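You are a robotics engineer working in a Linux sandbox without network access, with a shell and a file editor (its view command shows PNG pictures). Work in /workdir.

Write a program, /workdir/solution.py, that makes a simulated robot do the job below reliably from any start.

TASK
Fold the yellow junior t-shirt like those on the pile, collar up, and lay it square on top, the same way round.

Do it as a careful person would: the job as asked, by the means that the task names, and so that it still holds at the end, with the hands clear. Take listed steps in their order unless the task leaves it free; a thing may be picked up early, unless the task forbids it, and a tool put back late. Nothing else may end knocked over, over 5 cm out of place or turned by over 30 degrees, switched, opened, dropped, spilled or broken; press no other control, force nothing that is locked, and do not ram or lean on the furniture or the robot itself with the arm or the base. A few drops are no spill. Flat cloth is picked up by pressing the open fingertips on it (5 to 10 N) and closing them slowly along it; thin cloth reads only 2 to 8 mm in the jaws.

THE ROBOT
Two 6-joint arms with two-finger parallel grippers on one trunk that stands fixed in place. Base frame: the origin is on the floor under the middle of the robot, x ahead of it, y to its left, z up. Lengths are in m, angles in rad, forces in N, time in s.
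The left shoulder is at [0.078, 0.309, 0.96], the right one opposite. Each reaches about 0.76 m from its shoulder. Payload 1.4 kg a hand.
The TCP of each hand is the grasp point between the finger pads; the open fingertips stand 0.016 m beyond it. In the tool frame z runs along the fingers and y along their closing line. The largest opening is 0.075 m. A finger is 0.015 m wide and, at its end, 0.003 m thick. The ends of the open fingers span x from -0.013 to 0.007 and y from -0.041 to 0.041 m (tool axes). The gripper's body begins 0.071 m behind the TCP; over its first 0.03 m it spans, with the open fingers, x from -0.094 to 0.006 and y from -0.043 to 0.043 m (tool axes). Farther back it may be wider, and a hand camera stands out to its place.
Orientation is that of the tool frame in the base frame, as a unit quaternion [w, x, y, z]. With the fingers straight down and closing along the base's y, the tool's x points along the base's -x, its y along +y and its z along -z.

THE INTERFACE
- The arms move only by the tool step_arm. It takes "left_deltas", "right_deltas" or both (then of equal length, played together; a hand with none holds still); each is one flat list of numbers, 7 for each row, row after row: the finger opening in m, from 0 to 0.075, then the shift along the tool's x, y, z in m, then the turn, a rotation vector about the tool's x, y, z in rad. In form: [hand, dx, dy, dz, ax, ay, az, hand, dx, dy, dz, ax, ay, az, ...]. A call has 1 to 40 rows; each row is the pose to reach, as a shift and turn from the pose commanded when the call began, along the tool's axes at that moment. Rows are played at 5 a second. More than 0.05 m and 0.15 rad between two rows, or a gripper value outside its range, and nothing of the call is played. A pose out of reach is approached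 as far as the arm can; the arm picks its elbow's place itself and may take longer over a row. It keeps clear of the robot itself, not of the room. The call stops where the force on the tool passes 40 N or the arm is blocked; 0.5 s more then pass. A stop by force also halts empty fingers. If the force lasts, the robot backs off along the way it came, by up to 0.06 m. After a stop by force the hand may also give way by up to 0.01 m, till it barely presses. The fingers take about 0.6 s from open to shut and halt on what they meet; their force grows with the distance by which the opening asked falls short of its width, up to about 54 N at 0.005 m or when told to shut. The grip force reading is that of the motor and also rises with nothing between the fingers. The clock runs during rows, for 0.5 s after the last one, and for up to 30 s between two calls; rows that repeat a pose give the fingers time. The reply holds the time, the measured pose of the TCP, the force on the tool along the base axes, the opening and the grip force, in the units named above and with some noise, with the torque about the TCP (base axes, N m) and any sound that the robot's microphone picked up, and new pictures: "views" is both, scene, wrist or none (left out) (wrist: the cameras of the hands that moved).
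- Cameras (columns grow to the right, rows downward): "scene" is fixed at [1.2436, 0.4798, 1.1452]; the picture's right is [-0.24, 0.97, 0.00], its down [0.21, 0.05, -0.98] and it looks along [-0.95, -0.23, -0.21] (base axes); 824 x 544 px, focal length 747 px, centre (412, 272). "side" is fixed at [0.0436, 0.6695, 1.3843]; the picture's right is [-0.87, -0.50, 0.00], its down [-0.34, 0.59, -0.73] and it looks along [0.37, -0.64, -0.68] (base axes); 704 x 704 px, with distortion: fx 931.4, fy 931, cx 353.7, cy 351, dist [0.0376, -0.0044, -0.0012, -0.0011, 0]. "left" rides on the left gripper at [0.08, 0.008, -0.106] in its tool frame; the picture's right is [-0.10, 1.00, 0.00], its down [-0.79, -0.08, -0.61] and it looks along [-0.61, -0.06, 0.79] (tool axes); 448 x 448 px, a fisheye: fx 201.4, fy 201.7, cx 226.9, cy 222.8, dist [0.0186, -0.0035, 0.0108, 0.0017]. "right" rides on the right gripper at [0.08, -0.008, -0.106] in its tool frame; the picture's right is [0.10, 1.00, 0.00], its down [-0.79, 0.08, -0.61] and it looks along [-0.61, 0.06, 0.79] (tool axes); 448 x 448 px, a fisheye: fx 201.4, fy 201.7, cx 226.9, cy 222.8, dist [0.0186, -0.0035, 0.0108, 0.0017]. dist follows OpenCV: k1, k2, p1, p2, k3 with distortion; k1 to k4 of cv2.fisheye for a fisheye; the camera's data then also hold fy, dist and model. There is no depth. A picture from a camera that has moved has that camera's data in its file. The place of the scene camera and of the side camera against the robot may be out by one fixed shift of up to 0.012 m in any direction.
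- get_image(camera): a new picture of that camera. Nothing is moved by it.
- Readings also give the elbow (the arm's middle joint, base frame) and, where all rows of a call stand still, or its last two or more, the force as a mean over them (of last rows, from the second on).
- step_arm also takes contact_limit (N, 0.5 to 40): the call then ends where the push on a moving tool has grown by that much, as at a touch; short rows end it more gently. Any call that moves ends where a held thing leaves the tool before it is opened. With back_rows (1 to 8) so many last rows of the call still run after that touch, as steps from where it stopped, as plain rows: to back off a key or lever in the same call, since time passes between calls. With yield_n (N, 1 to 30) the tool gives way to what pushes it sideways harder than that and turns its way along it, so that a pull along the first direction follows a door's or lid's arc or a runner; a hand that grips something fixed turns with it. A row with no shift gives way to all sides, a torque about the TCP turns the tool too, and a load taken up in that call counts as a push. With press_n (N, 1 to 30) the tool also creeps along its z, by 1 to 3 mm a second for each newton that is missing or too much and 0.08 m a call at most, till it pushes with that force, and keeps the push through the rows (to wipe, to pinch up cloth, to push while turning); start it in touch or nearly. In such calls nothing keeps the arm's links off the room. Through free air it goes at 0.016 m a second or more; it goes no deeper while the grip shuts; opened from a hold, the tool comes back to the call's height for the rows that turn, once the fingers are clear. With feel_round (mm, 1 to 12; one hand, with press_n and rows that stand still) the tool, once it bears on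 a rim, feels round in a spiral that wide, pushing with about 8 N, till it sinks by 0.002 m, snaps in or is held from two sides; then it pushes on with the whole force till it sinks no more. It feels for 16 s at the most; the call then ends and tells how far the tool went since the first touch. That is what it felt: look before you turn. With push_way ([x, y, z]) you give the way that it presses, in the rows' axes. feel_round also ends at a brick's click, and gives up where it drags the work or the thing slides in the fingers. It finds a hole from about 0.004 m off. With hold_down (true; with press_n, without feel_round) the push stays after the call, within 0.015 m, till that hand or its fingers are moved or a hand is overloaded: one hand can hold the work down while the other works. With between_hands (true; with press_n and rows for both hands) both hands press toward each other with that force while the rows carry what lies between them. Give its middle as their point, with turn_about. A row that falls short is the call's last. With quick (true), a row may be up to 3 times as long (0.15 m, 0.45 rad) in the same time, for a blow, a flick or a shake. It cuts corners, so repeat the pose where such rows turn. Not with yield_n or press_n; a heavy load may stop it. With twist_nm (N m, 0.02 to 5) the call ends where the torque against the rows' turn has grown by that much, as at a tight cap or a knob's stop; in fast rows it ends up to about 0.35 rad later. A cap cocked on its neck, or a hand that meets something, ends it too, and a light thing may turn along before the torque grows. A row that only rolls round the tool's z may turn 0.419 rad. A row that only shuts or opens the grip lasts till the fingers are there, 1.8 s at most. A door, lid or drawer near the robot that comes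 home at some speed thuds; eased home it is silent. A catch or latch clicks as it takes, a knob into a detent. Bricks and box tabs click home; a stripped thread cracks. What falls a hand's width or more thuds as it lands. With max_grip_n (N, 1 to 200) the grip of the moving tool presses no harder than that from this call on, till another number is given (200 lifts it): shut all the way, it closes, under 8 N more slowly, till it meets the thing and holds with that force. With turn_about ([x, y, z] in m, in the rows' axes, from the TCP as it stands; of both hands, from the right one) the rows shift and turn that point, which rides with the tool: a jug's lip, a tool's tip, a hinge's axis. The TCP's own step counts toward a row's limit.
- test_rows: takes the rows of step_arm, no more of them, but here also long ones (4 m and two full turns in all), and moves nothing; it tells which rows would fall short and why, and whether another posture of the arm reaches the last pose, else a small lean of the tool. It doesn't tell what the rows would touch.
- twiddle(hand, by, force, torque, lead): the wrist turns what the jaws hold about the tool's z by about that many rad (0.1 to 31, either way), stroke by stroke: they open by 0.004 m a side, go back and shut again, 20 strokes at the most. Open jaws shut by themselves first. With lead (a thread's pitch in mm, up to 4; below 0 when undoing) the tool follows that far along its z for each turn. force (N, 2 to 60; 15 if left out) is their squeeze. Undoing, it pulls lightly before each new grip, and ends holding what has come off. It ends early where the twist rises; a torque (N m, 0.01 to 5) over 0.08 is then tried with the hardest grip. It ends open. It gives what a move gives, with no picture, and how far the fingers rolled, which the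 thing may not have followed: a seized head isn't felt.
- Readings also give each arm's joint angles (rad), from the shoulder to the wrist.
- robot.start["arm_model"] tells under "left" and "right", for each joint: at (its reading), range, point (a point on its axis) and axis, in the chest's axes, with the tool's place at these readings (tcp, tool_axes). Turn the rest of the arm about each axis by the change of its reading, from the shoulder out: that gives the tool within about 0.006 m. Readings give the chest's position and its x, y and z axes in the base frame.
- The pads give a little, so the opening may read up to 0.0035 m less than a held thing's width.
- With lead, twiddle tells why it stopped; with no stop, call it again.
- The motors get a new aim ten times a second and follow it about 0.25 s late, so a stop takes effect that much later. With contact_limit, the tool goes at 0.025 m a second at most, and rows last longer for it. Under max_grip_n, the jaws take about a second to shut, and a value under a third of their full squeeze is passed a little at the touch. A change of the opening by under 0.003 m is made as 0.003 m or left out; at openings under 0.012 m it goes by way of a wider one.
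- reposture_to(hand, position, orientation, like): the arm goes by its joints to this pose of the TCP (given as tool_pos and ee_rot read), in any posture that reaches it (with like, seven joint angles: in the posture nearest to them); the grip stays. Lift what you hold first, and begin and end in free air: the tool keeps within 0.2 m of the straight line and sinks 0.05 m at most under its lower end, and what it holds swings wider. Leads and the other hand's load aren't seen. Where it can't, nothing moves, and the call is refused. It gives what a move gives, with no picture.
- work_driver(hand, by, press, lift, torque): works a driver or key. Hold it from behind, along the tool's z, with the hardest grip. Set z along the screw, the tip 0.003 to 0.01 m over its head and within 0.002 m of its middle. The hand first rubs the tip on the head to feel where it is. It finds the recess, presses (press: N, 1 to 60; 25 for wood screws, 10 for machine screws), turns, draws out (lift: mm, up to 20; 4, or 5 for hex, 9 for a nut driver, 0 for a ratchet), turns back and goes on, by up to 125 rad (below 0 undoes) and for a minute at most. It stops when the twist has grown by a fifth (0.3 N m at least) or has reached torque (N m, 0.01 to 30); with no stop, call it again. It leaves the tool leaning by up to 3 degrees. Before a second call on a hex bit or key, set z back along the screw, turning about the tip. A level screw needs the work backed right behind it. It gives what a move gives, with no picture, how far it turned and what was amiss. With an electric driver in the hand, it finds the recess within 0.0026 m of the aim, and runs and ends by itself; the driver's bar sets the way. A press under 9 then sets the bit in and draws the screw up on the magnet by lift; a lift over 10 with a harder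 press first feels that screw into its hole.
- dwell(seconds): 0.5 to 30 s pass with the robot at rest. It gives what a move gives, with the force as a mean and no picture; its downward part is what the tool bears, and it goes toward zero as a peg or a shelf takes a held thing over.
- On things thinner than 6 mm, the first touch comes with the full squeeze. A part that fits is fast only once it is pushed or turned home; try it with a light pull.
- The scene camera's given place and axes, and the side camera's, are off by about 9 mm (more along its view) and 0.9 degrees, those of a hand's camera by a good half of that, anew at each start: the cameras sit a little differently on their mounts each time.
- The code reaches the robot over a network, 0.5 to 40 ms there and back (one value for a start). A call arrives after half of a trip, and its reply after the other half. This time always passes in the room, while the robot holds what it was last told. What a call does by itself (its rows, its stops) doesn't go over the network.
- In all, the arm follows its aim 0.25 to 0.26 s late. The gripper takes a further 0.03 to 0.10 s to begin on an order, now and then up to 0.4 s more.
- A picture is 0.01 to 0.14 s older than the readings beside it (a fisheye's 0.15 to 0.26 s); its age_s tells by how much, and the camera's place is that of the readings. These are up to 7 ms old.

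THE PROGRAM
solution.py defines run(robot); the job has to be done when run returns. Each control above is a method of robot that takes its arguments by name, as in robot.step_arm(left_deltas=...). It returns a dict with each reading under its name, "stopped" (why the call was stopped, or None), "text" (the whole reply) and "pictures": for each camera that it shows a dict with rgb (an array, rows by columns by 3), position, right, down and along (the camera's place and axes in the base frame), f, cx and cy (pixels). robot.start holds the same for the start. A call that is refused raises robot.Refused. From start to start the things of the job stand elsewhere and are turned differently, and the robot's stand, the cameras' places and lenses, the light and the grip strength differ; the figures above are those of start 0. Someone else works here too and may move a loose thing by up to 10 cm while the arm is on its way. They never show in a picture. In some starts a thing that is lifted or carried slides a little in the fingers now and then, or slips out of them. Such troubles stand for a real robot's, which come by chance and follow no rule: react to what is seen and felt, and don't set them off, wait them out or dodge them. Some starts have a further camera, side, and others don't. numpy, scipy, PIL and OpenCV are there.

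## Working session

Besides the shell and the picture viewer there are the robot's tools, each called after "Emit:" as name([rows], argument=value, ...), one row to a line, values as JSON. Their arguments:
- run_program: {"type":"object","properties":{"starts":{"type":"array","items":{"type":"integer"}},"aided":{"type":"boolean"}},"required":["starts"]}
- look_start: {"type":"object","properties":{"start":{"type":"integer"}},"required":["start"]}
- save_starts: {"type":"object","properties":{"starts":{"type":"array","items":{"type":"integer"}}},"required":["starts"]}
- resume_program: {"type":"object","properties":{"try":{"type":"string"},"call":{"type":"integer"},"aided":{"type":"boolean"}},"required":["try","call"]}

Start 0 reads:
clock: 0.0
left_tool_pos: [0.2792, 0.428, 0.9805]
left_ee_rot: [0.001, -0.001, 1.0, 0.001]
left_force: [0.0, -0.5, 0.5]
left_torque: [0.0, 0.0, -0.01]
left_opening: 0.075
left_finger_force: 0.0
left_joint angles: [-0.452, 0.075, 0.0, 1.745, 1.318, 1.573, -0.45]
left_elbow: [0.0959, 0.3171, 1.2229]
right_tool_pos: [0.2701, 0.0426, 0.9808]
right_ee_rot: [0.004, -0.003, 1.0, 0.001]
right_force: [0.3, 0.0, -0.3]
right_torque: [0.02, 0.02, 0.02]
right_opening: 0.075
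right_finger_force: 0.0
right_joint angles: [0.935, 0.642, 0.0, 0.97, 1.524, 1.576, 0.929]
right_elbow: [0.1659, -0.1573, 1.1721]
chest position: [-0.0, -0.0, 0.9601]
chest axes: [[1.0, -0.0002, 0.0], [0.0002, 1.0, 0.0], [0.0, 0.0, 1.0]]
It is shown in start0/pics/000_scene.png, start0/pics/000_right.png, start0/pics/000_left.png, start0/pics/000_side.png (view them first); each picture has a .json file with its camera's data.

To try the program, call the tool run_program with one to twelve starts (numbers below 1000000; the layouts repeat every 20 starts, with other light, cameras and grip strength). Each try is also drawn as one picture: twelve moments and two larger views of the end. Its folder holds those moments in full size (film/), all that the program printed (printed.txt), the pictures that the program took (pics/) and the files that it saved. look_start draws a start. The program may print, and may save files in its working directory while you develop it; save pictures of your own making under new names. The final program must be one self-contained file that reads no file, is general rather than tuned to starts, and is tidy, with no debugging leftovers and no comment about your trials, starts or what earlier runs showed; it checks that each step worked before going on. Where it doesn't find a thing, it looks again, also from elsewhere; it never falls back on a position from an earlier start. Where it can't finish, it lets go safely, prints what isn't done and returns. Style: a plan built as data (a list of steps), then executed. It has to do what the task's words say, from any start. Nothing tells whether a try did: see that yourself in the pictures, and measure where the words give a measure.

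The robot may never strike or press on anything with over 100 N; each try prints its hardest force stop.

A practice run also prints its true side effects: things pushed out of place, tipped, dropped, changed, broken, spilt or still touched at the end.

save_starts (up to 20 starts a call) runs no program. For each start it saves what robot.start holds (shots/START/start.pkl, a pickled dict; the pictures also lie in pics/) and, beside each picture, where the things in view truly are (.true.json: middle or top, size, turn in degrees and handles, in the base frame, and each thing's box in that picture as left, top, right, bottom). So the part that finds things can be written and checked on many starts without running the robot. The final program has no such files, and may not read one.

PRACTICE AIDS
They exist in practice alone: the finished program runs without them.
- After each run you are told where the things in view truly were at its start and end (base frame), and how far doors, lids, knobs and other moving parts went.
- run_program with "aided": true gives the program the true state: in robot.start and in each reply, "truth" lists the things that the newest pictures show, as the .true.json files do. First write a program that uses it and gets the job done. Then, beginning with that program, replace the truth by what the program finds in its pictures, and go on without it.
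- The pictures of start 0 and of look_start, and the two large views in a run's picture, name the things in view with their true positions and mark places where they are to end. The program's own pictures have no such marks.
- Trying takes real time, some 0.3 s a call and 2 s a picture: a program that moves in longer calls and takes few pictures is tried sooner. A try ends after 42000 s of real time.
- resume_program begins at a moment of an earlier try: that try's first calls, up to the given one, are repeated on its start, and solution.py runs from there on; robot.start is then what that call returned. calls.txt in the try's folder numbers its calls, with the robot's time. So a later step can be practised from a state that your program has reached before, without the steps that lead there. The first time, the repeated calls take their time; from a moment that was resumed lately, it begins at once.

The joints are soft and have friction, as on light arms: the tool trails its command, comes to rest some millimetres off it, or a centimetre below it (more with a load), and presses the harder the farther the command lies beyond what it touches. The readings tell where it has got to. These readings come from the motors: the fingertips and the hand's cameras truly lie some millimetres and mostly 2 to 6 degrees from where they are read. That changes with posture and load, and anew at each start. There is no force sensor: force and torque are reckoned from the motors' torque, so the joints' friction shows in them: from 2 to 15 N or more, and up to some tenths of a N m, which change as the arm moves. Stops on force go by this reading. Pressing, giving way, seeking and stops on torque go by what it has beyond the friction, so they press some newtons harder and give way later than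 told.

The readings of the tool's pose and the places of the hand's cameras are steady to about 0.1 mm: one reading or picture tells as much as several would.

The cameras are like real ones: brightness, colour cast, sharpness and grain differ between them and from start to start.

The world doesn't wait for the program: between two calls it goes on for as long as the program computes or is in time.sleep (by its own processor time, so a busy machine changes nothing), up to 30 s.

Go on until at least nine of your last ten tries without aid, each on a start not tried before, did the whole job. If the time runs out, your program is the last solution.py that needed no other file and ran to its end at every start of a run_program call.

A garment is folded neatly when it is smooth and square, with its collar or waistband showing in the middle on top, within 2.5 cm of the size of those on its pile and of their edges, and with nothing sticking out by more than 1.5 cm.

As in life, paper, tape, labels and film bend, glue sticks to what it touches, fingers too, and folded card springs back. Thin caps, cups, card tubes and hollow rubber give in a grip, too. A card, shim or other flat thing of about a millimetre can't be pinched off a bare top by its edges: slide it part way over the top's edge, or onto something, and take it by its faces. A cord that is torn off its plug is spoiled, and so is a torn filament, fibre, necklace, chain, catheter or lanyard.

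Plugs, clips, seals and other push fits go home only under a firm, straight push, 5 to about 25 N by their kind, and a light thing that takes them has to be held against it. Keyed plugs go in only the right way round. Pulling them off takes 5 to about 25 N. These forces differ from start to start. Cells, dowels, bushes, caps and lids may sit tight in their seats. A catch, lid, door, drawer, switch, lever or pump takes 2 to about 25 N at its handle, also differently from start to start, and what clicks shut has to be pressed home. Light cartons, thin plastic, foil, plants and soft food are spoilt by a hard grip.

```bash
cd /workdir; ls -laR . | head -50; cat start0/pics/*.json; nproc; python3 -c "import cv2, scipy, numpy; print(cv2.__version__, scipy.__version__, numpy.__version__)"
```

```text
.:
total 16
drwxr-xr-x  4 agent agent 4096 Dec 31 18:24 .
drwxr-xr-x 22 root  root  4096 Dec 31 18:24 ..
drwxr-xr-x  2 agent agent 4096 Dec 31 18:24 pics
drwxr-xr-x  3 agent agent 4096 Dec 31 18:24 start0

./pics:
total 8
drwxr-xr-x 2 agent agent 4096 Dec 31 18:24 .
drwxr-xr-x 4 agent agent 4096 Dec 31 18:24 ..

./start0:
total 12
drwxr-xr-x 3 agent agent 4096 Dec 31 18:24 .
drwxr-xr-x 4 agent agent 4096 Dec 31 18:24 ..
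drwxr-xr-x 2 agent agent 4096 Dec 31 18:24 pics

./start0/pics:
total 1876
drwxr-xr-x 2 agent agent   4096 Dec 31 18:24 .
drwxr-xr-x 3 agent agent   4096 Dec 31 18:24 ..
-rw-r--r-- 1 agent agent    272 Jan  1  1970 000_left.json
-rw-r--r-- 1 agent agent 272237 Jan  1  1970 000_left.png
-rw-r--r-- 1 agent agent    270 Jan  1  1970 000_right.json
-rw-r--r-- 1 agent agent 250653 Jan  1  1970 000_right.png
-rw-r--r-- 1 agent agent    197 Jan  1  1970 000_scene.json
-rw-r--r-- 1 agent agent 678797 Jan  1  1970 000_scene.png
-rw-r--r-- 1 agent agent    279 Jan  1  1970 000_side.json
-rw-r--r-- 1 agent agent 686912 Jan  1  1970 000_side.png
{"position": [0.1999, 0.4358, 1.0865], "right": [0.0974, 0.9952, 0.0038], "down": [0.7861, -0.0792, 0.613], "along": [0.6104, -0.0567, -0.79], "f": 201.4, "cx": 226.9, "cy": 222.8, "fy": 201.7, "dist": [0.0186, -0.0035, 0.0108, 0.0017], "model": "fisheye", "age_s": 0.186}{"position": [0.1881, 0.034, 1.0861], "right": [-0.103, 0.9947, 0.0033], "down": [0.782, 0.0789, 0.6183], "along": [0.6148, 0.0662, -0.786], "f": 201.4, "cx": 226.9, "cy": 222.8, "fy": 201.7, "dist": [0.0186, -0.0035, 0.0108, 0.0017], "model": "fisheye", "age_s": 0.208}{"position": [1.2436, 0.4798, 1.1452], "right": [-0.2392, 0.971, 0.0], "down": [0.2063, 0.0508, -0.9772], "along": [-0.9488, -0.2337, -0.2124], "f": 747.3, "cx": 412.0, "cy": 272.0, "age_s": 0.108}{"position": [0.0436, 0.6695, 1.3843], "right": [-0.8658, -0.5004, 0.0], "down": [-0.3399, 0.5881, -0.7339], "along": [0.3673, -0.6354, -0.6792], "f": 931.4, "cx": 353.7, "cy": 351.0, "fy": 931.0, "dist": [0.0376, -0.0044, -0.0012, -0.0011, 0], "model": "radial", "age_s": 0.095}2
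4.12.0 1.16.1 2.3.5
```

View /workdir/start0/pics/000_scene.png

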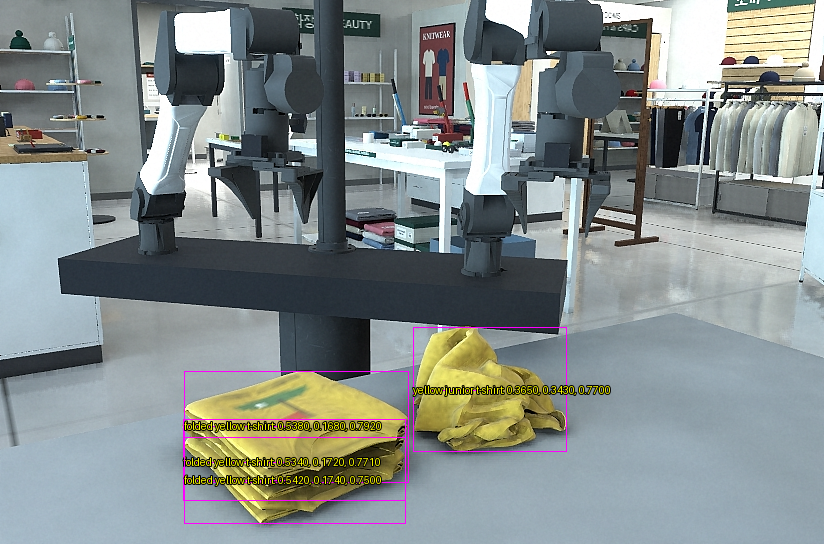

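View /workdir/start0/pics/000_side.png

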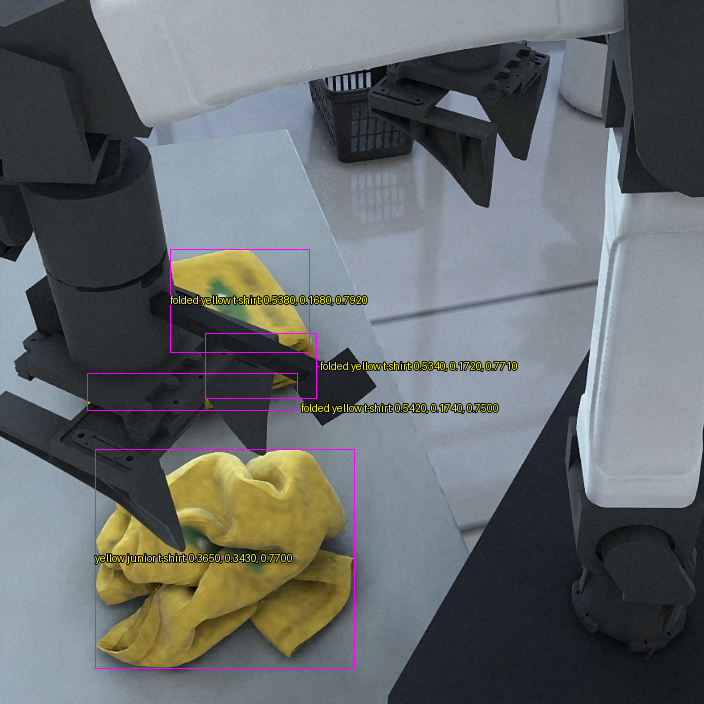

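View /workdir/start0/pics/000_left.png

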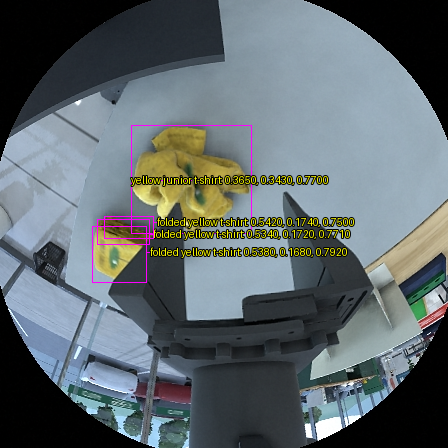

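View /workdir/start0/pics/000_right.png

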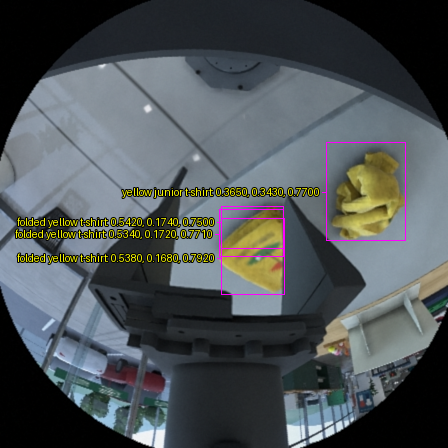

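Emit:
save_starts(starts=[0,1,2,3,4,5,6,7,8,9,10,11,12,13,14,15,16,17,18,19])

```text
shots/0: start.pkl, pics/000_scene.true.json, pics/000_right.true.json, pics/000_left.true.json, pics/000_side.true.json
shots/1: start.pkl, pics/000_scene.true.json, pics/000_right.true.json, pics/000_left.true.json, pics/000_side.true.json
shots/2: start.pkl, pics/000_scene.true.json, pics/000_right.true.json, pics/000_left.true.json, pics/000_side.true.json
shots/3: start.pkl, pics/000_scene.true.json, pics/000_right.true.json, pics/000_left.true.json, pics/000_side.true.json
shots/4: start.pkl, pics/000_scene.true.json, pics/000_right.true.json, pics/000_left.true.json, pics/000_side.true.json
shots/5: start.pkl, pics/000_scene.true.json, pics/000_right.true.json, pics/000_left.true.json, pics/000_side.true.json
shots/6: start.pkl, pics/000_scene.true.json, pics/000_right.true.json, pics/000_left.true.json, pics/000_side.true.json
shots/7: start.pkl, pics/000_scene.true.json, pics/000_right.true.json, pics/000_left.true.json, pics/000_side.true.json
shots/8: start.pkl, pics/000_scene.true.json, pics/000_right.true.json, pics/000_left.true.json, pics/000_side.true.json
shots/9: start.pkl, pics/000_scene.true.json, pics/000_right.true.json, pics/000_left.true.json, pics/000_side.true.json
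shots/10: start.pkl, pics/000_scene.true.json, pics/000_right.true.json, pics/000_left.true.json, pics/000_side.true.json
shots/11: start.pkl, pics/000_scene.true.json, pics/000_right.true.json, pics/000_left.true.json, pics/000_side.true.json
shots/12: start.pkl, pics/000_scene.true.json, pics/000_right.true.json, pics/000_left.true.json, pics/000_side.true.json
shots/13: start.pkl, pics/000_scene.true.json, pics/000_right.true.json, pics/000_left.true.json, pics/000_side.true.json
shots/14: start.pkl, pics/000_scene.true.json, pics/000_right.true.json, pics/000_left.true.json, pics/000_side.true.json
shots/15: start.pkl, pics/000_scene.true.json, pics/000_right.true.json, pics/000_left.true.json, pics/000_side.true.json
shots/16: start.pkl, pics/000_scene.true.json, pics/000_right.true.json, pics/000_left.true.json, pics/000_side.true.json
shots/17: start.pkl, pics/000_scene.true.json, pics/000_right.true.json, pics/000_left.true.json, pics/000_side.true.json
shots/18: start.pkl, pics/000_scene.true.json, pics/000_right.true.json, pics/000_left.true.json, pics/000_side.true.json
shots/19: start.pkl, pics/000_scene.true.json, pics/000_right.true.json, pics/000_left.true.json, pics/000_side.true.json
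```

```bash
cd /workdir; ls shots/0 shots/0/pics; cat shots/0/pics/000_scene.true.json; echo; python3 -c "
import pickle
d=pickle.load(open('shots/0/start.pkl','rb'))
for k,v in d.items():
    if k=='pictures':
        for c,p in v.items(): print(c,{a:(b if a!='rgb' else b.shape) for a,b in p.items()})
    else: print(k,v)
"; free -g; pip list 2>/dev/null; which gcc g++ cc clang
```

```text
shots/0:
pics
start.pkl

shots/0/pics:
000_left.json
000_left.png
000_left.true.json
000_right.json
000_right.png
000_right.true.json
000_scene.json
000_scene.png
000_scene.true.json
000_side.json
000_side.png
000_side.true.json
{"time_s": 0.0, "things": [{"name": "yellow junior t-shirt", "centre": [0.365, 0.343, 0.77], "corners": [[0.267, 0.39, 0.745], [0.31, 0.263, 0.756], [0.478, 0.335, 0.75], [0.397, 0.456, 0.747]], "top_z": 0.843, "own_corners": [[0.351, 0.309, 0.742], [0.389, 0.337, 0.742], [0.456, 0.342, 0.741], [0.277, 0.381, 0.741]], "lies_open": 0.21, "neck": [0.379, 0.406, 0.741], "box": [413, 327, 566, 451]}, {"name": "folded yellow t-shirt", "centre": [0.538, 0.168, 0.792], "size": [0.189, 0.229, 0.021], "yaw": -35.0, "tilt": 0, "foot_top_z": [0.782, 0.802], "box": [184, 371, 408, 482]}, {"name": "folded yellow t-shirt", "centre": [0.534, 0.172, 0.771], "size": [0.189, 0.229, 0.021], "yaw": -33.0, "tilt": 0, "foot_top_z": [0.758, 0.783], "box": [183, 419, 405, 500]}, {"name": "folded yellow t-shirt", "centre": [0.542, 0.174, 0.75], "size": [0.189, 0.229, 0.021], "yaw": -36.0, "tilt": 0, "foot_top_z": [0.738, 0.762], "box": [184, 437, 405, 523]}]}
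stopped None
text clock: 0.0
left_tool_pos: [0.2792, 0.428, 0.9805]
left_ee_rot: [0.001, -0.001, 1.0, 0.001]
left_force: [0.0, -0.5, 0.5]
left_torque: [0.0, 0.0, -0.01]
left_opening: 0.075
left_finger_force: 0.0
left_joint angles: [-0.452, 0.075, 0.0, 1.745, 1.318, 1.573, -0.45]
left_elbow: [0.0959, 0.3171, 1.2229]
right_tool_pos: [0.2701, 0.0426, 0.9808]
right_ee_rot: [0.004, -0.003, 1.0, 0.001]
right_force: [0.3, 0.0, -0.3]
right_torque: [0.02, 0.02, 0.02]
right_opening: 0.075
right_finger_force: 0.0
right_joint angles: [0.935, 0.642, 0.0, 0.97, 1.524, 1.576, 0.929]
right_elbow: [0.1659, -0.1573, 1.1721]
chest position: [-0.0, -0.0, 0.9601]
chest axes: [[1.0, -0.0002, 0.0], [0.0002, 1.0, 0.0], [0.0, 0.0, 1.0]]
clock 0.0
left_tool_pos [0.2792, 0.428, 0.9805]
left_ee_rot [0.001, -0.001, 1.0, 0.001]
left_force [0.0, -0.5, 0.5]
left_torque [0.0, 0.0, -0.01]
left_opening 0.075
left_finger_force 0.0
left_joint angles [-0.452, 0.075, 0.0, 1.745, 1.318, 1.573, -0.45]
left_elbow [0.0959, 0.3171, 1.2229]
right_tool_pos [0.2701, 0.0426, 0.9808]
right_ee_rot [0.004, -0.003, 1.0, 0.001]
right_force [0.3, 0.0, -0.3]
right_torque [0.02, 0.02, 0.02]
right_opening 0.075
right_finger_force 0.0
right_joint angles [0.935, 0.642, 0.0, 0.97, 1.524, 1.576, 0.929]
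right_elbow [0.1659, -0.1573, 1.1721]
chest position [-0.0, -0.0, 0.9601]
chest axes [[1.0, -0.0002, 0.0], [0.0002, 1.0, 0.0], [0.0, 0.0, 1.0]]
scene {'position': array([1.2436, 0.4798, 1.1452]), 'right': array([-0.2392,  0.971 ,  0.    ]), 'down': array([ 0.2063,  0.0508, -0.9772]), 'along': array([-0.9488, -0.2337, -0.2124]), 'f': 747.3, 'cx': 412.0, 'cy': 272.0, 'age_s': 0.108, 'rgb': (544, 824, 3)}
right {'position': array([0.1881, 0.034 , 1.0861]), 'right': array([-0.103 ,  0.9947,  0.0033]), 'down': array([0.782 , 0.0789, 0.6183]), 'along': array([ 0.6148,  0.0662, -0.786 ]), 'f': 201.4, 'cx': 226.9, 'cy': 222.8, 'fy': 201.7, 'dist': array([ 0.0186, -0.0035,  0.0108,  0.0017]), 'model': 'fisheye', 'age_s': 0.208, 'rgb': (448, 448, 3)}
left {'position': array([0.1999, 0.4358, 1.0865]), 'right': array([0.0974, 0.9952, 0.0038]), 'down': array([ 0.7861, -0.0792,  0.613 ]), 'along': array([ 0.6104, -0.0567, -0.79  ]), 'f': 201.4, 'cx': 226.9, 'cy': 222.8, 'fy': 201.7, 'dist': array([ 0.0186, -0.0035,  0.0108,  0.0017]), 'model': 'fisheye', 'age_s': 0.186, 'rgb': (448, 448, 3)}
side {'position': array([0.0436, 0.6695, 1.3843]), 'right': array([-0.8658, -0.5004,  0.    ]), 'down': array([-0.3399,  0.5881, -0.7339]), 'along': array([ 0.3673, -0.6354, -0.6792]), 'f': 931.4, 'cx': 353.7, 'cy': 351.0, 'fy': 931.0, 'dist': array([ 0.0376, -0.0044, -0.0012, -0.0011,  0.    ]), 'model': 'radial', 'age_s': 0.095, 'rgb': (704, 704, 3)}
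arm_model {'left': {'at': [-0.45239, 0.07522, 0.0, 1.74498, 1.3186, 1.57237, -0.44995], 'range': [[-2.58309, 3.01942], [-1.53589, 2.05949], [0.0, 0.0], [0.03491, 3.05433], [-1.53589, 1.53589], [0.03491, 3.10669], [-2.05949, 2.05949]], 'point': [[0.06, 0.3, -0.0409], [0.078, 0.3087, 0.0], [0.078, 0.3087, 0.0], [0.0959, 0.3174, 0.2633], [0.3227, 0.4277, 0.2609], [0.3584, 0.445, 0.187], [0.3229, 0.4279, 0.1516]], 'axis': [[0.0, 0.0, -1.0], [-0.4372, 0.8994, 0.0], [0.0, 0.0, 0.0], [-0.4372, 0.8994, 0.0], [-0.4372, 0.8994, 0.0], [0.8994, 0.4372, 0.0027], [-0.0018, -0.0026, 1.0]], 'slides': [False, False, False, False, False, False, False], 'tcp': [0.2792, 0.4281, 0.0205], 'tool_axes': [[-1.0, -0.0024, -0.0018], [-0.0024, 1.0, 0.0026], [0.0018, 0.0026, -1.0]]}, 'right': {'at': [0.93515, 0.64158, 0.0, 0.96953, 1.52367, 1.57568, 0.92764], 'range': [[-2.58309, 3.01942], [-1.53589, 2.05949], [0.0, 0.0], [0.03491, 3.05433], [-1.53589, 1.53589], [0.03491, 3.10669], [-2.05949, 2.05949]], 'point': [[0.06, -0.3, -0.0409], [0.0719, -0.2839, 0.0], [0.0719, -0.2839, 0.0], [0.1657, -0.1568, 0.2115], [0.3124, 0.0422, 0.2616], [0.3362, 0.0743, 0.1879], [0.313, 0.0427, 0.1523]], 'axis': [[0.0, 0.0, 1.0], [-0.8047, 0.5937, 0.0], [0.0, 0.0, 0.0], [-0.8047, 0.5937, 0.0], [-0.8047, 0.5937, 0.0], [-0.5937, -0.8047, -0.0068], [0.0079, 0.0026, -1.0]], 'slides': [False, False, False, False, False, False, False], 'tcp': [0.2701, 0.0427, 0.0209], 'tool_axes': [[-0.9999, -0.0074, -0.008], [-0.0074, 1.0, 0.0026], [0.0079, 0.0026, -1.0]]}}
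               total        used        free      shared  buff/cache   available
Mem:               3           0           3           0           0           3
Swap:              0           0           0which: no gcc in (/usr/local/sbin:/usr/local/bin:/usr/sbin:/usr/bin:/sbin:/bin)
which: no g++ in (/usr/local/sbin:/usr/local/bin:/usr/sbin:/usr/bin:/sbin:/bin)
which: no cc in (/usr/local/sbin:/usr/local/bin:/usr/sbin:/usr/bin:/sbin:/bin)
which: no clang in (/usr/local/sbin:/usr/local/bin:/usr/sbin:/usr/bin:/sbin:/bin)
```

View /workdir/v/scenes0.png

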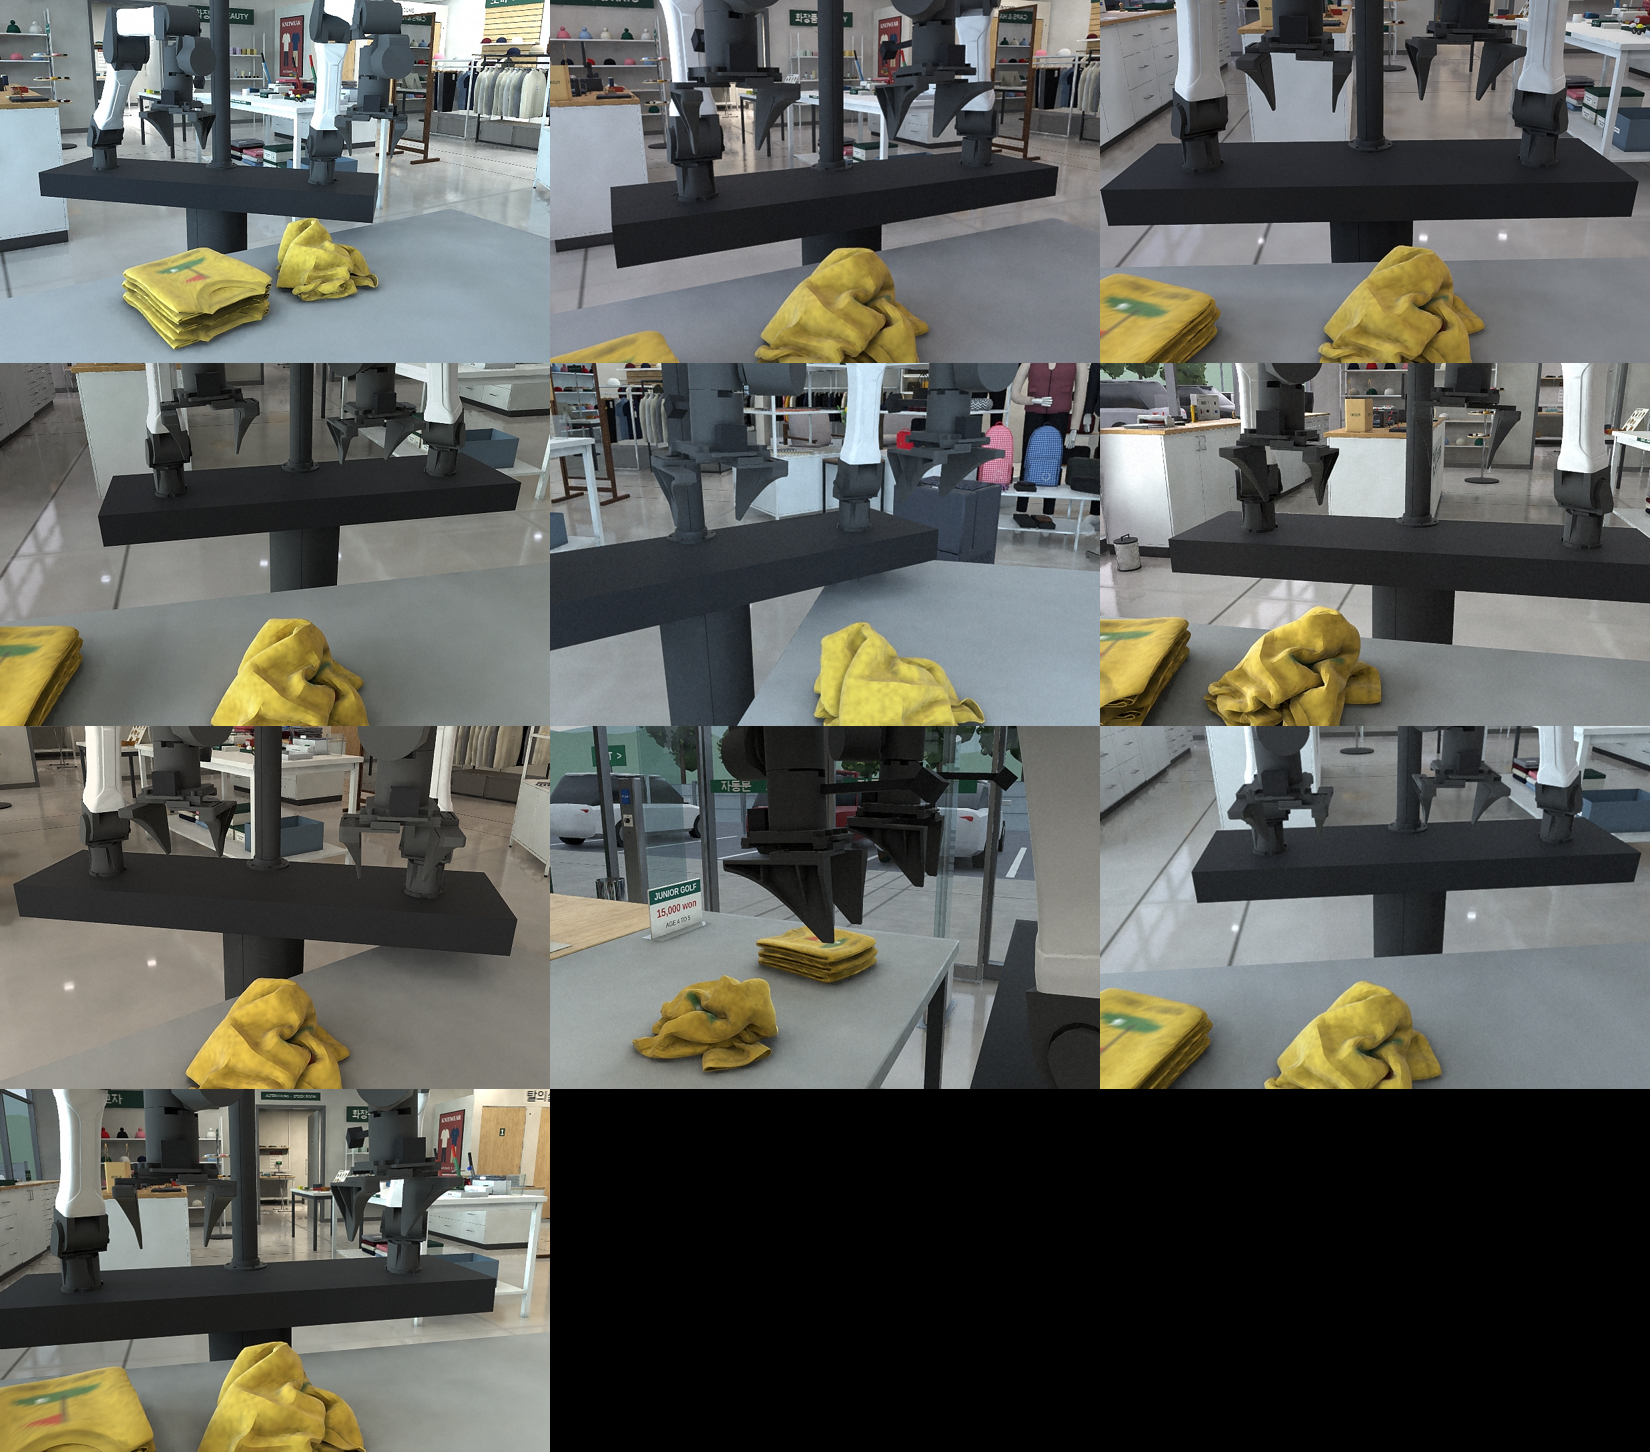

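View /workdir/v/scenes1.png

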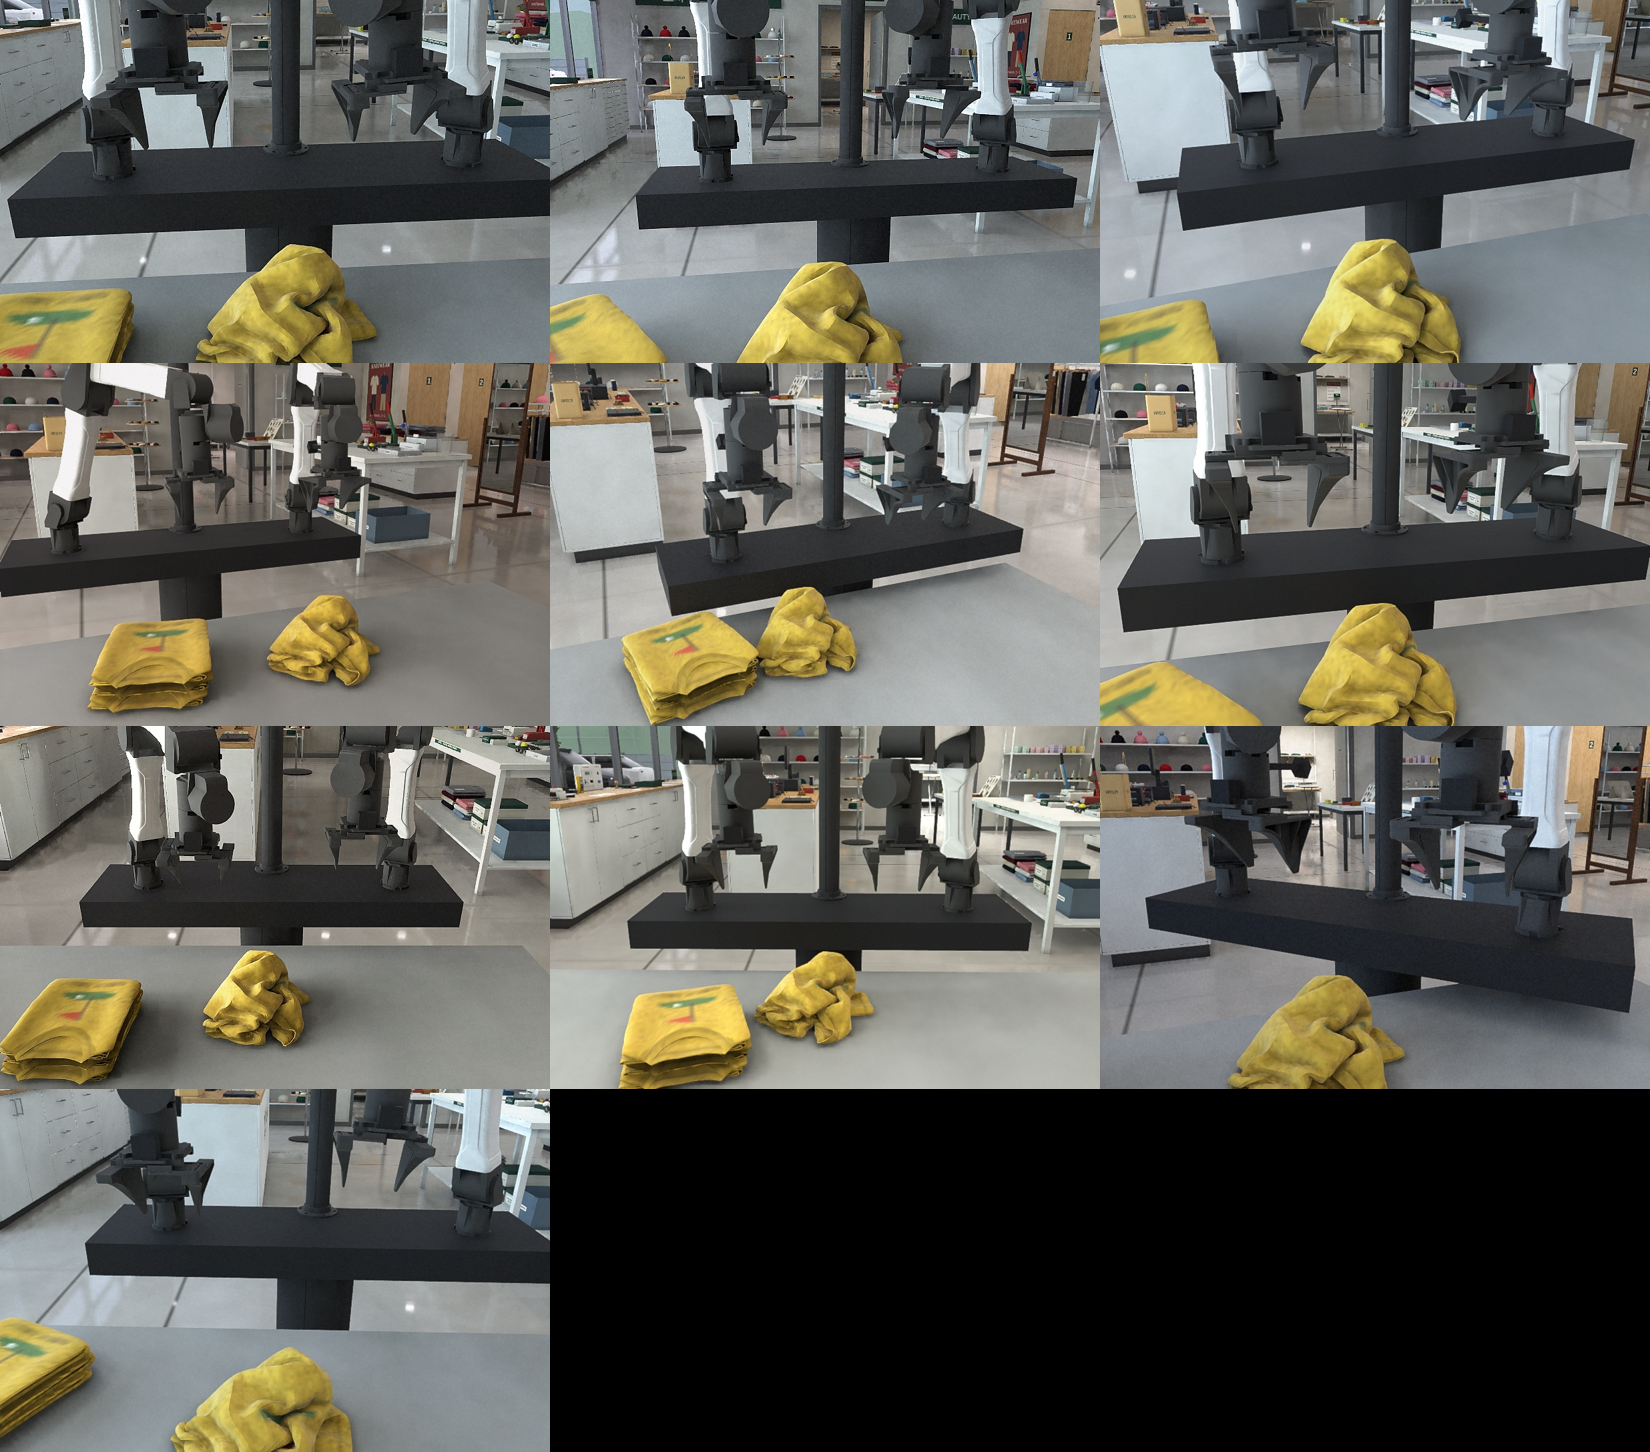

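```bash
cd /workdir; python3 -c "
import json,pickle,numpy as np,glob
for s in range(20):
    d=pickle.load(open(f'shots/{s}/start.pkl','rb'))
    P=d['pictures']
    print('==',s,'L',d['left_tool_pos'][:3],'R',d['right_tool_pos'],'chest',d['chest position'][2])
    print('   scene',P['scene']['position'].round(2),P['scene']['along'].round(2),P['scene']['f'],P['scene']['rgb'].shape,'| side',*((P['side']['position'].round(2),P['side']['along'].round(2),P['side']['f']) if 'side' in P else ()),'| hand',P['left']['f'],P['left']['rgb'].shape,P['left'].get('model'))
    seen={}
    for f in glob.glob(f'shots/{s}/pics/*.true.json'):
      for th in json.load(open(f))['things']:
        seen[(th['name'],tuple(th['centre']))]=th
    pile=sorted([t for k,t in seen.items() if k[0].startswith('folded')],key=lambda t:t['centre'][2])
    print('   pile',len(pile),pile[-1]['centre'],pile[-1]['size'],[p['yaw'] for p in pile],pile[0]['foot_top_z'][0],pile[-1]['foot_top_z'][1])
    for k,th in seen.items():
        if k[0].startswith('yellow'): print('   shirt',th['centre'],th['top_z'],th['lies_open'],'neck',th['neck'])
        elif not k[0].startswith('folded'): print('   ',th['name'],th['centre'],th.get('size'))
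"

```

```text
== 0 L [0.2792, 0.428, 0.9805] R [0.2701, 0.0426, 0.9808] chest 0.9601
   scene [1.24 0.48 1.15] [-0.95 -0.23 -0.21] 747.3 (544, 824, 3) | side [0.04 0.67 1.38] [ 0.37 -0.64 -0.68] 931.4 | hand 201.4 (448, 448, 3) fisheye
   pile 3 [0.538, 0.168, 0.792] [0.189, 0.229, 0.021] [-36.0, -33.0, -35.0] 0.738 0.802
   shirt [0.365, 0.343, 0.77] 0.843 0.21 neck [0.379, 0.406, 0.741]
== 1 L [0.2712, -0.0009, 0.9811] R [0.2674, -0.2892, 0.9802] chest 0.9601
   scene [ 0.83 -0.42  1.08] [-0.89  0.4  -0.23] 698.0 (544, 824, 3) | side [ 0.73 -0.53  1.74] [-0.44  0.42 -0.79] 931.4 | hand 201.4 (448, 448, 3) fisheye
   pile 3 [0.47, -0.466, 0.792] [0.189, 0.229, 0.021] [-85.0, -82.0, -83.0] 0.738 0.802
   shirt [0.387, -0.19, 0.77] 0.843 0.21 neck [0.452, -0.192, 0.741]
== 2 L [0.2472, 0.1123, 1.0312] R [0.2582, -0.0854, 1.0237] chest 0.9601
   scene [ 0.9  -0.02  1.17] [-0.93  0.04 -0.37] 747.3 (544, 824, 3) | side [0.09 0.53 1.25] [ 0.33 -0.84 -0.44] 931.4 | hand 201.4 (448, 448, 3) fisheye
   pile 3 [0.436, -0.319, 0.792] [0.189, 0.229, 0.021] [-115.0, -113.0, -114.0] 0.738 0.802
   shirt [0.389, 0.029, 0.77] 0.843 0.2 neck [0.451, 0.051, 0.741]
== 3 L [0.2735, 0.0263, 0.9823] R [0.3178, -0.2295, 1.0155] chest 0.96
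   scene [ 1.03 -0.25  1.2 ] [-0.88  0.18 -0.44] 723.8 (544, 824, 3) | side [ 0.33 -0.57  1.41] [ 0.13  0.71 -0.69] 931.4 | hand 201.4 (448, 448, 3) fisheye
   pile 2 [0.514, -0.533, 0.792] [0.189, 0.229, 0.021] [-101.0, -102.0] 0.758 0.802
   shirt [0.59, -0.16, 0.77] 0.843 0.21 neck [0.648, -0.13, 0.741]
== 4 L [0.31, 0.2467, 0.9804] R [0.2664, -0.0623, 0.9807] chest 0.96
   scene [ 0.85 -0.26  1.11] [-0.81  0.51 -0.28] 735.4 (544, 824, 3) | side [1.13 0.29 1.51] [-0.79 -0.18 -0.58] 931.4 | hand 201.4 (448, 448, 3) fisheyeTraceback (most recent call last):
  File "<string>", line 13, in <module>
    print('   pile',len(pile),pile[-1]['centre'],pile[-1]['size'],[p['yaw'] for p in pile],pile[0]['foot_top_z'][0],pile[-1]['foot_top_z'][1])
                              ~~~~^^^^
IndexError: list index out of range
```

```bash
cd /workdir; python3 -c "
import json,pickle,numpy as np,glob
for s in range(4,20):
    d=pickle.load(open(f'shots/{s}/start.pkl','rb'))
    P=d['pictures']
    print('==',s,'L',d['left_tool_pos'][:3],'R',d['right_tool_pos'],'chest',d['chest position'][2])
    print('   scene',P['scene']['position'].round(2),P['scene']['along'].round(2),P['scene']['f'],'| side',*((P['side']['position'].round(2),P['side']['along'].round(2),P['side']['f']) if 'side' in P else ()),'| hand',P['left']['f'],P['left'].get('model'))
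    seen={}
    for f in glob.glob(f'shots/{s}/pics/*.true.json'):
      for th in json.load(open(f))['things']:
        seen[(th['name'],tuple(th['centre']))]=th
    pile=sorted([t for k,t in seen.items() if k[0].startswith('folded')],key=lambda t:t['centre'][2])
    if pile: print('   pile',len(pile),pile[-1]['centre'],pile[-1]['size'],[p['yaw'] for p in pile],pile[0]['foot_top_z'][0],pile[-1]['foot_top_z'][1])
    for k,th in seen.items():
        if k[0].startswith('yellow'): print('   shirt',th['centre'],th['top_z'],th['lies_open'],'neck',th['neck'])
        elif not k[0].startswith('folded'): print('   ',th['name'],th['centre'],th.get('size'))
"
python3 -c "
from PIL import Image
for part in range(2):
  W=Image.new('RGB',(1600,1600))
  for i in range(10):
    s=part*10+i
    for j,c in enumerate(['right','left']):
      im=Image.open(f'shots/{s}/pics/000_{c}.png').convert('RGB'); im.thumbnail((400,400))
      im=im.crop((0,0,400,320))
      W.paste(im,((i%2)*800+j*400,(i//2)*320))
  W.save(f'v/hands{part}.png')
"

```

```text
== 4 L [0.31, 0.2467, 0.9804] R [0.2664, -0.0623, 0.9807] chest 0.96
   scene [ 0.85 -0.26  1.11] [-0.81  0.51 -0.28] 735.4 | side [1.13 0.29 1.51] [-0.79 -0.18 -0.58] 931.4 | hand 201.4 fisheye
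   shirt [0.45, 0.074, 0.77] 0.843 0.2 neck [0.49, 0.125, 0.741]
== 5 L [0.2563, 0.0891, 1.0293] R [0.3015, -0.1413, 0.9802] chest 0.96
   scene [0.95 0.08 1.12] [-0.95 -0.16 -0.27] 747.3 | side [ 0.22 -0.54  1.31] [ 0.2   0.8  -0.56] 931.4 | hand 201.4 fisheye
   pile 3 [0.467, -0.351, 0.792] [0.189, 0.229, 0.021] [-80.0, -77.0, -78.0] 0.738 0.802
   shirt [0.426, -0.106, 0.77] 0.843 0.21 neck [0.49, -0.091, 0.741]
== 6 L [0.3264, 0.2234, 0.9802] R [0.2673, -0.051, 0.9809] chest 0.9601
   scene [0.93 0.19 1.16] [-0.92 -0.13 -0.37] 747.3 | side [ 0.4  -0.42  1.36] [-0.08  0.79 -0.6 ] 931.4 | hand 201.4 fisheye
   shirt [0.441, 0.092, 0.77] 0.843 0.21 neck [0.491, 0.134, 0.741]
== 7 L [0.2975, 0.1504, 0.981] R [0.2657, -0.0664, 1.0028] chest 0.96
   scene [0.13 0.61 1.11] [ 0.4  -0.89 -0.22] 747.3 | side [ 0.88 -0.28  1.28] [-0.71  0.44 -0.55] 931.4 | hand 201.4 fisheye
   pile 1 [0.557, -0.33, 0.792] [0.189, 0.229, 0.021] [-103.0] 0.782 0.802
   shirt [0.558, 0.028, 0.77] 0.843 0.2 neck [0.606, 0.072, 0.741]
== 8 L [0.2734, 0.0184, 0.9823] R [0.3209, -0.229, 0.9806] chest 0.96
   scene [ 1.03 -0.18  1.21] [-0.89  0.08 -0.45] 740.7 | side [ 0.89 -0.48  1.77] [-0.46  0.35 -0.82] 931.4 | hand 201.4 fisheye
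   pile 3 [0.553, -0.465, 0.792] [0.189, 0.229, 0.021] [-117.0, -114.0, -115.0] 0.738 0.802
   shirt [0.572, -0.162, 0.77] 0.843 0.21 neck [0.637, -0.153, 0.741]
== 9 L [0.3094, 0.13, 0.9813] R [0.3082, -0.1305, 0.9808] chest 0.9602
   scene [ 0.89 -0.11  1.07] [-0.96  0.18 -0.21] 689.2 | side [ 0.92 -0.08  1.69] [-0.65  0.09 -0.75] 931.4 | hand 201.4 fisheye
   pile 3 [0.393, -0.268, 0.792] [0.189, 0.229, 0.021] [-78.0, -76.0, -77.0] 0.738 0.802
   shirt [0.399, -0.022, 0.77] 0.843 0.21 neck [0.449, 0.019, 0.741]
== 10 L [0.2613, 0.0759, 0.9806] R [0.2904, -0.162, 0.9806] chest 0.96
   scene [ 0.9  -0.08  1.15] [-0.94  0.07 -0.34] 747.3 | side [0.51 0.48 1.26] [-0.32 -0.82 -0.48] 931.4 | hand 201.4 fisheye
   pile 3 [0.43, -0.311, 0.792] [0.189, 0.229, 0.021] [-93.0, -91.0, -92.0] 0.738 0.802
   shirt [0.37, -0.038, 0.77] 0.843 0.2 neck [0.434, -0.027, 0.741]
== 11 L [0.2705, 0.0462, 0.9812] R [0.3083, -0.2486, 0.9808] chest 0.9599
   scene [ 1.   -0.24  1.08] [-0.95  0.17 -0.25] 693.1 | side [ 0.61 -0.42  1.48] [-0.34  0.49 -0.8 ] 931.4 | hand 201.4 fisheye
   pile 3 [0.543, -0.444, 0.792] [0.189, 0.229, 0.021] [-61.0, -58.0, -59.0] 0.738 0.802
   shirt [0.518, -0.159, 0.77] 0.843 0.21 neck [0.577, -0.13, 0.741]
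== 12 L [0.2735, 0.0171, 0.9818] R [0.3018, -0.2966, 1.0174] chest 0.9599
   scene [ 0.92 -0.36  1.16] [-0.89  0.3  -0.35] 747.3 | side [0.8  0.2  1.26] [-0.71 -0.5  -0.49] 931.4 | hand 201.4 fisheye
   pile 3 [0.477, -0.478, 0.792] [0.189, 0.229, 0.021] [-88.0, -85.0, -86.0] 0.738 0.802
   shirt [0.428, -0.197, 0.77] 0.842 0.21 neck [0.487, -0.17, 0.741]
== 13 L [0.3011, 0.2533, 0.9795] R [0.2693, -0.0341, 0.981] chest 0.9602
   scene [ 1.29 -0.25  1.21] [-0.9   0.33 -0.28] 747.3 | side [0.8  0.07 1.45] [-0.61  0.1  -0.79] 931.4 | hand 201.4 fisheye
   pile 3 [0.504, -0.154, 0.792] [0.189, 0.229, 0.021] [-105.0, -103.0, -104.0] 0.738 0.802
   shirt [0.534, 0.145, 0.77] 0.843 0.2 neck [0.599, 0.142, 0.741]
== 14 L [0.274, 0.0085, 0.9826] R [0.2493, -0.3025, 1.0014] chest 0.9602
   scene [ 1.07 -0.49  1.27] [-0.86  0.36 -0.35] 747.3 | side [0.66 0.16 1.26] [-0.74 -0.43 -0.52] 931.4 | hand 201.4 fisheye
   pile 3 [0.291, -0.421, 0.792] [0.189, 0.229, 0.021] [-79.0, -76.0, -77.0] 0.738 0.802
   shirt [0.286, -0.206, 0.77] 0.842 0.21 neck [0.346, -0.18, 0.741]
== 15 L [0.2731, 0.018, 0.9822] R [0.3136, -0.2388, 0.9805] chest 0.9601
   scene [ 0.84 -0.28  1.12] [-0.92  0.27 -0.28] 747.3 | side [0.57 0.24 1.38] [-0.49 -0.49 -0.72] 931.4 | hand 201.4 fisheye
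   pile 3 [0.392, -0.386, 0.792] [0.189, 0.229, 0.021] [-59.0, -57.0, -58.0] 0.738 0.802
   shirt [0.314, -0.119, 0.77] 0.843 0.21 neck [0.372, -0.09, 0.741]
== 16 L [0.2918, 0.1638, 1.0039] R [0.306, -0.1309, 0.9807] chest 0.9601
   scene [1.19 0.   1.34] [-0.91  0.01 -0.42] 747.3 | side [-0.    0.48  1.31] [ 0.39 -0.74 -0.55] 931.4 | hand 201.4 fisheye
   pile 3 [0.485, -0.338, 0.792] [0.189, 0.229, 0.021] [-95.0, -92.0, -94.0] 0.738 0.802
   shirt [0.409, -0.032, 0.77] 0.843 0.21 neck [0.466, 0.0, 0.741]
== 17 L [0.3087, 0.1249, 0.981] R [0.2963, -0.1523, 0.9805] chest 0.9601
   scene [1.2  0.   1.22] [-0.96 -0.02 -0.29] 747.3 | side [-0.12 -0.35  1.36] [ 0.56  0.57 -0.6 ] 931.4 | hand 201.4 fisheye
   pile 3 [0.467, -0.224, 0.792] [0.189, 0.229, 0.021] [-76.0, -73.0, -75.0] 0.738 0.802
   shirt [0.344, -0.024, 0.77] 0.843 0.21 neck [0.409, -0.015, 0.741]
== 18 L [0.3014, 0.2564, 0.9804] R [0.271, -0.0267, 0.9813] chest 0.9598
   scene [0.83 0.39 1.1 ] [-0.87 -0.42 -0.25] 747.3 | side [ 0.6  -0.28  1.34] [-0.49  0.59 -0.64] 931.4 | hand 201.4 fisheye
   pile 3 [0.639, -0.129, 0.792] [0.189, 0.229, 0.021] [-21.0, -18.0, -19.0] 0.738 0.802
   shirt [0.371, 0.094, 0.77] 0.843 0.21 neck [0.412, 0.145, 0.741]
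== 19 L [0.2647, 0.06, 1.008] R [0.3155, -0.2363, 0.9807] chest 0.9599
   scene [ 0.98 -0.1   1.18] [-0.91 -0.   -0.41] 727.6 | side [ 0.94 -0.45  1.69] [-0.55  0.37 -0.75] 931.4 | hand 201.4 fisheye
   pile 3 [0.451, -0.468, 0.792] [0.189, 0.229, 0.021] [-119.0, -116.0, -118.0] 0.738 0.802
   shirt [0.517, -0.099, 0.77] 0.843 0.21 neck [0.582, -0.103, 0.741]
```

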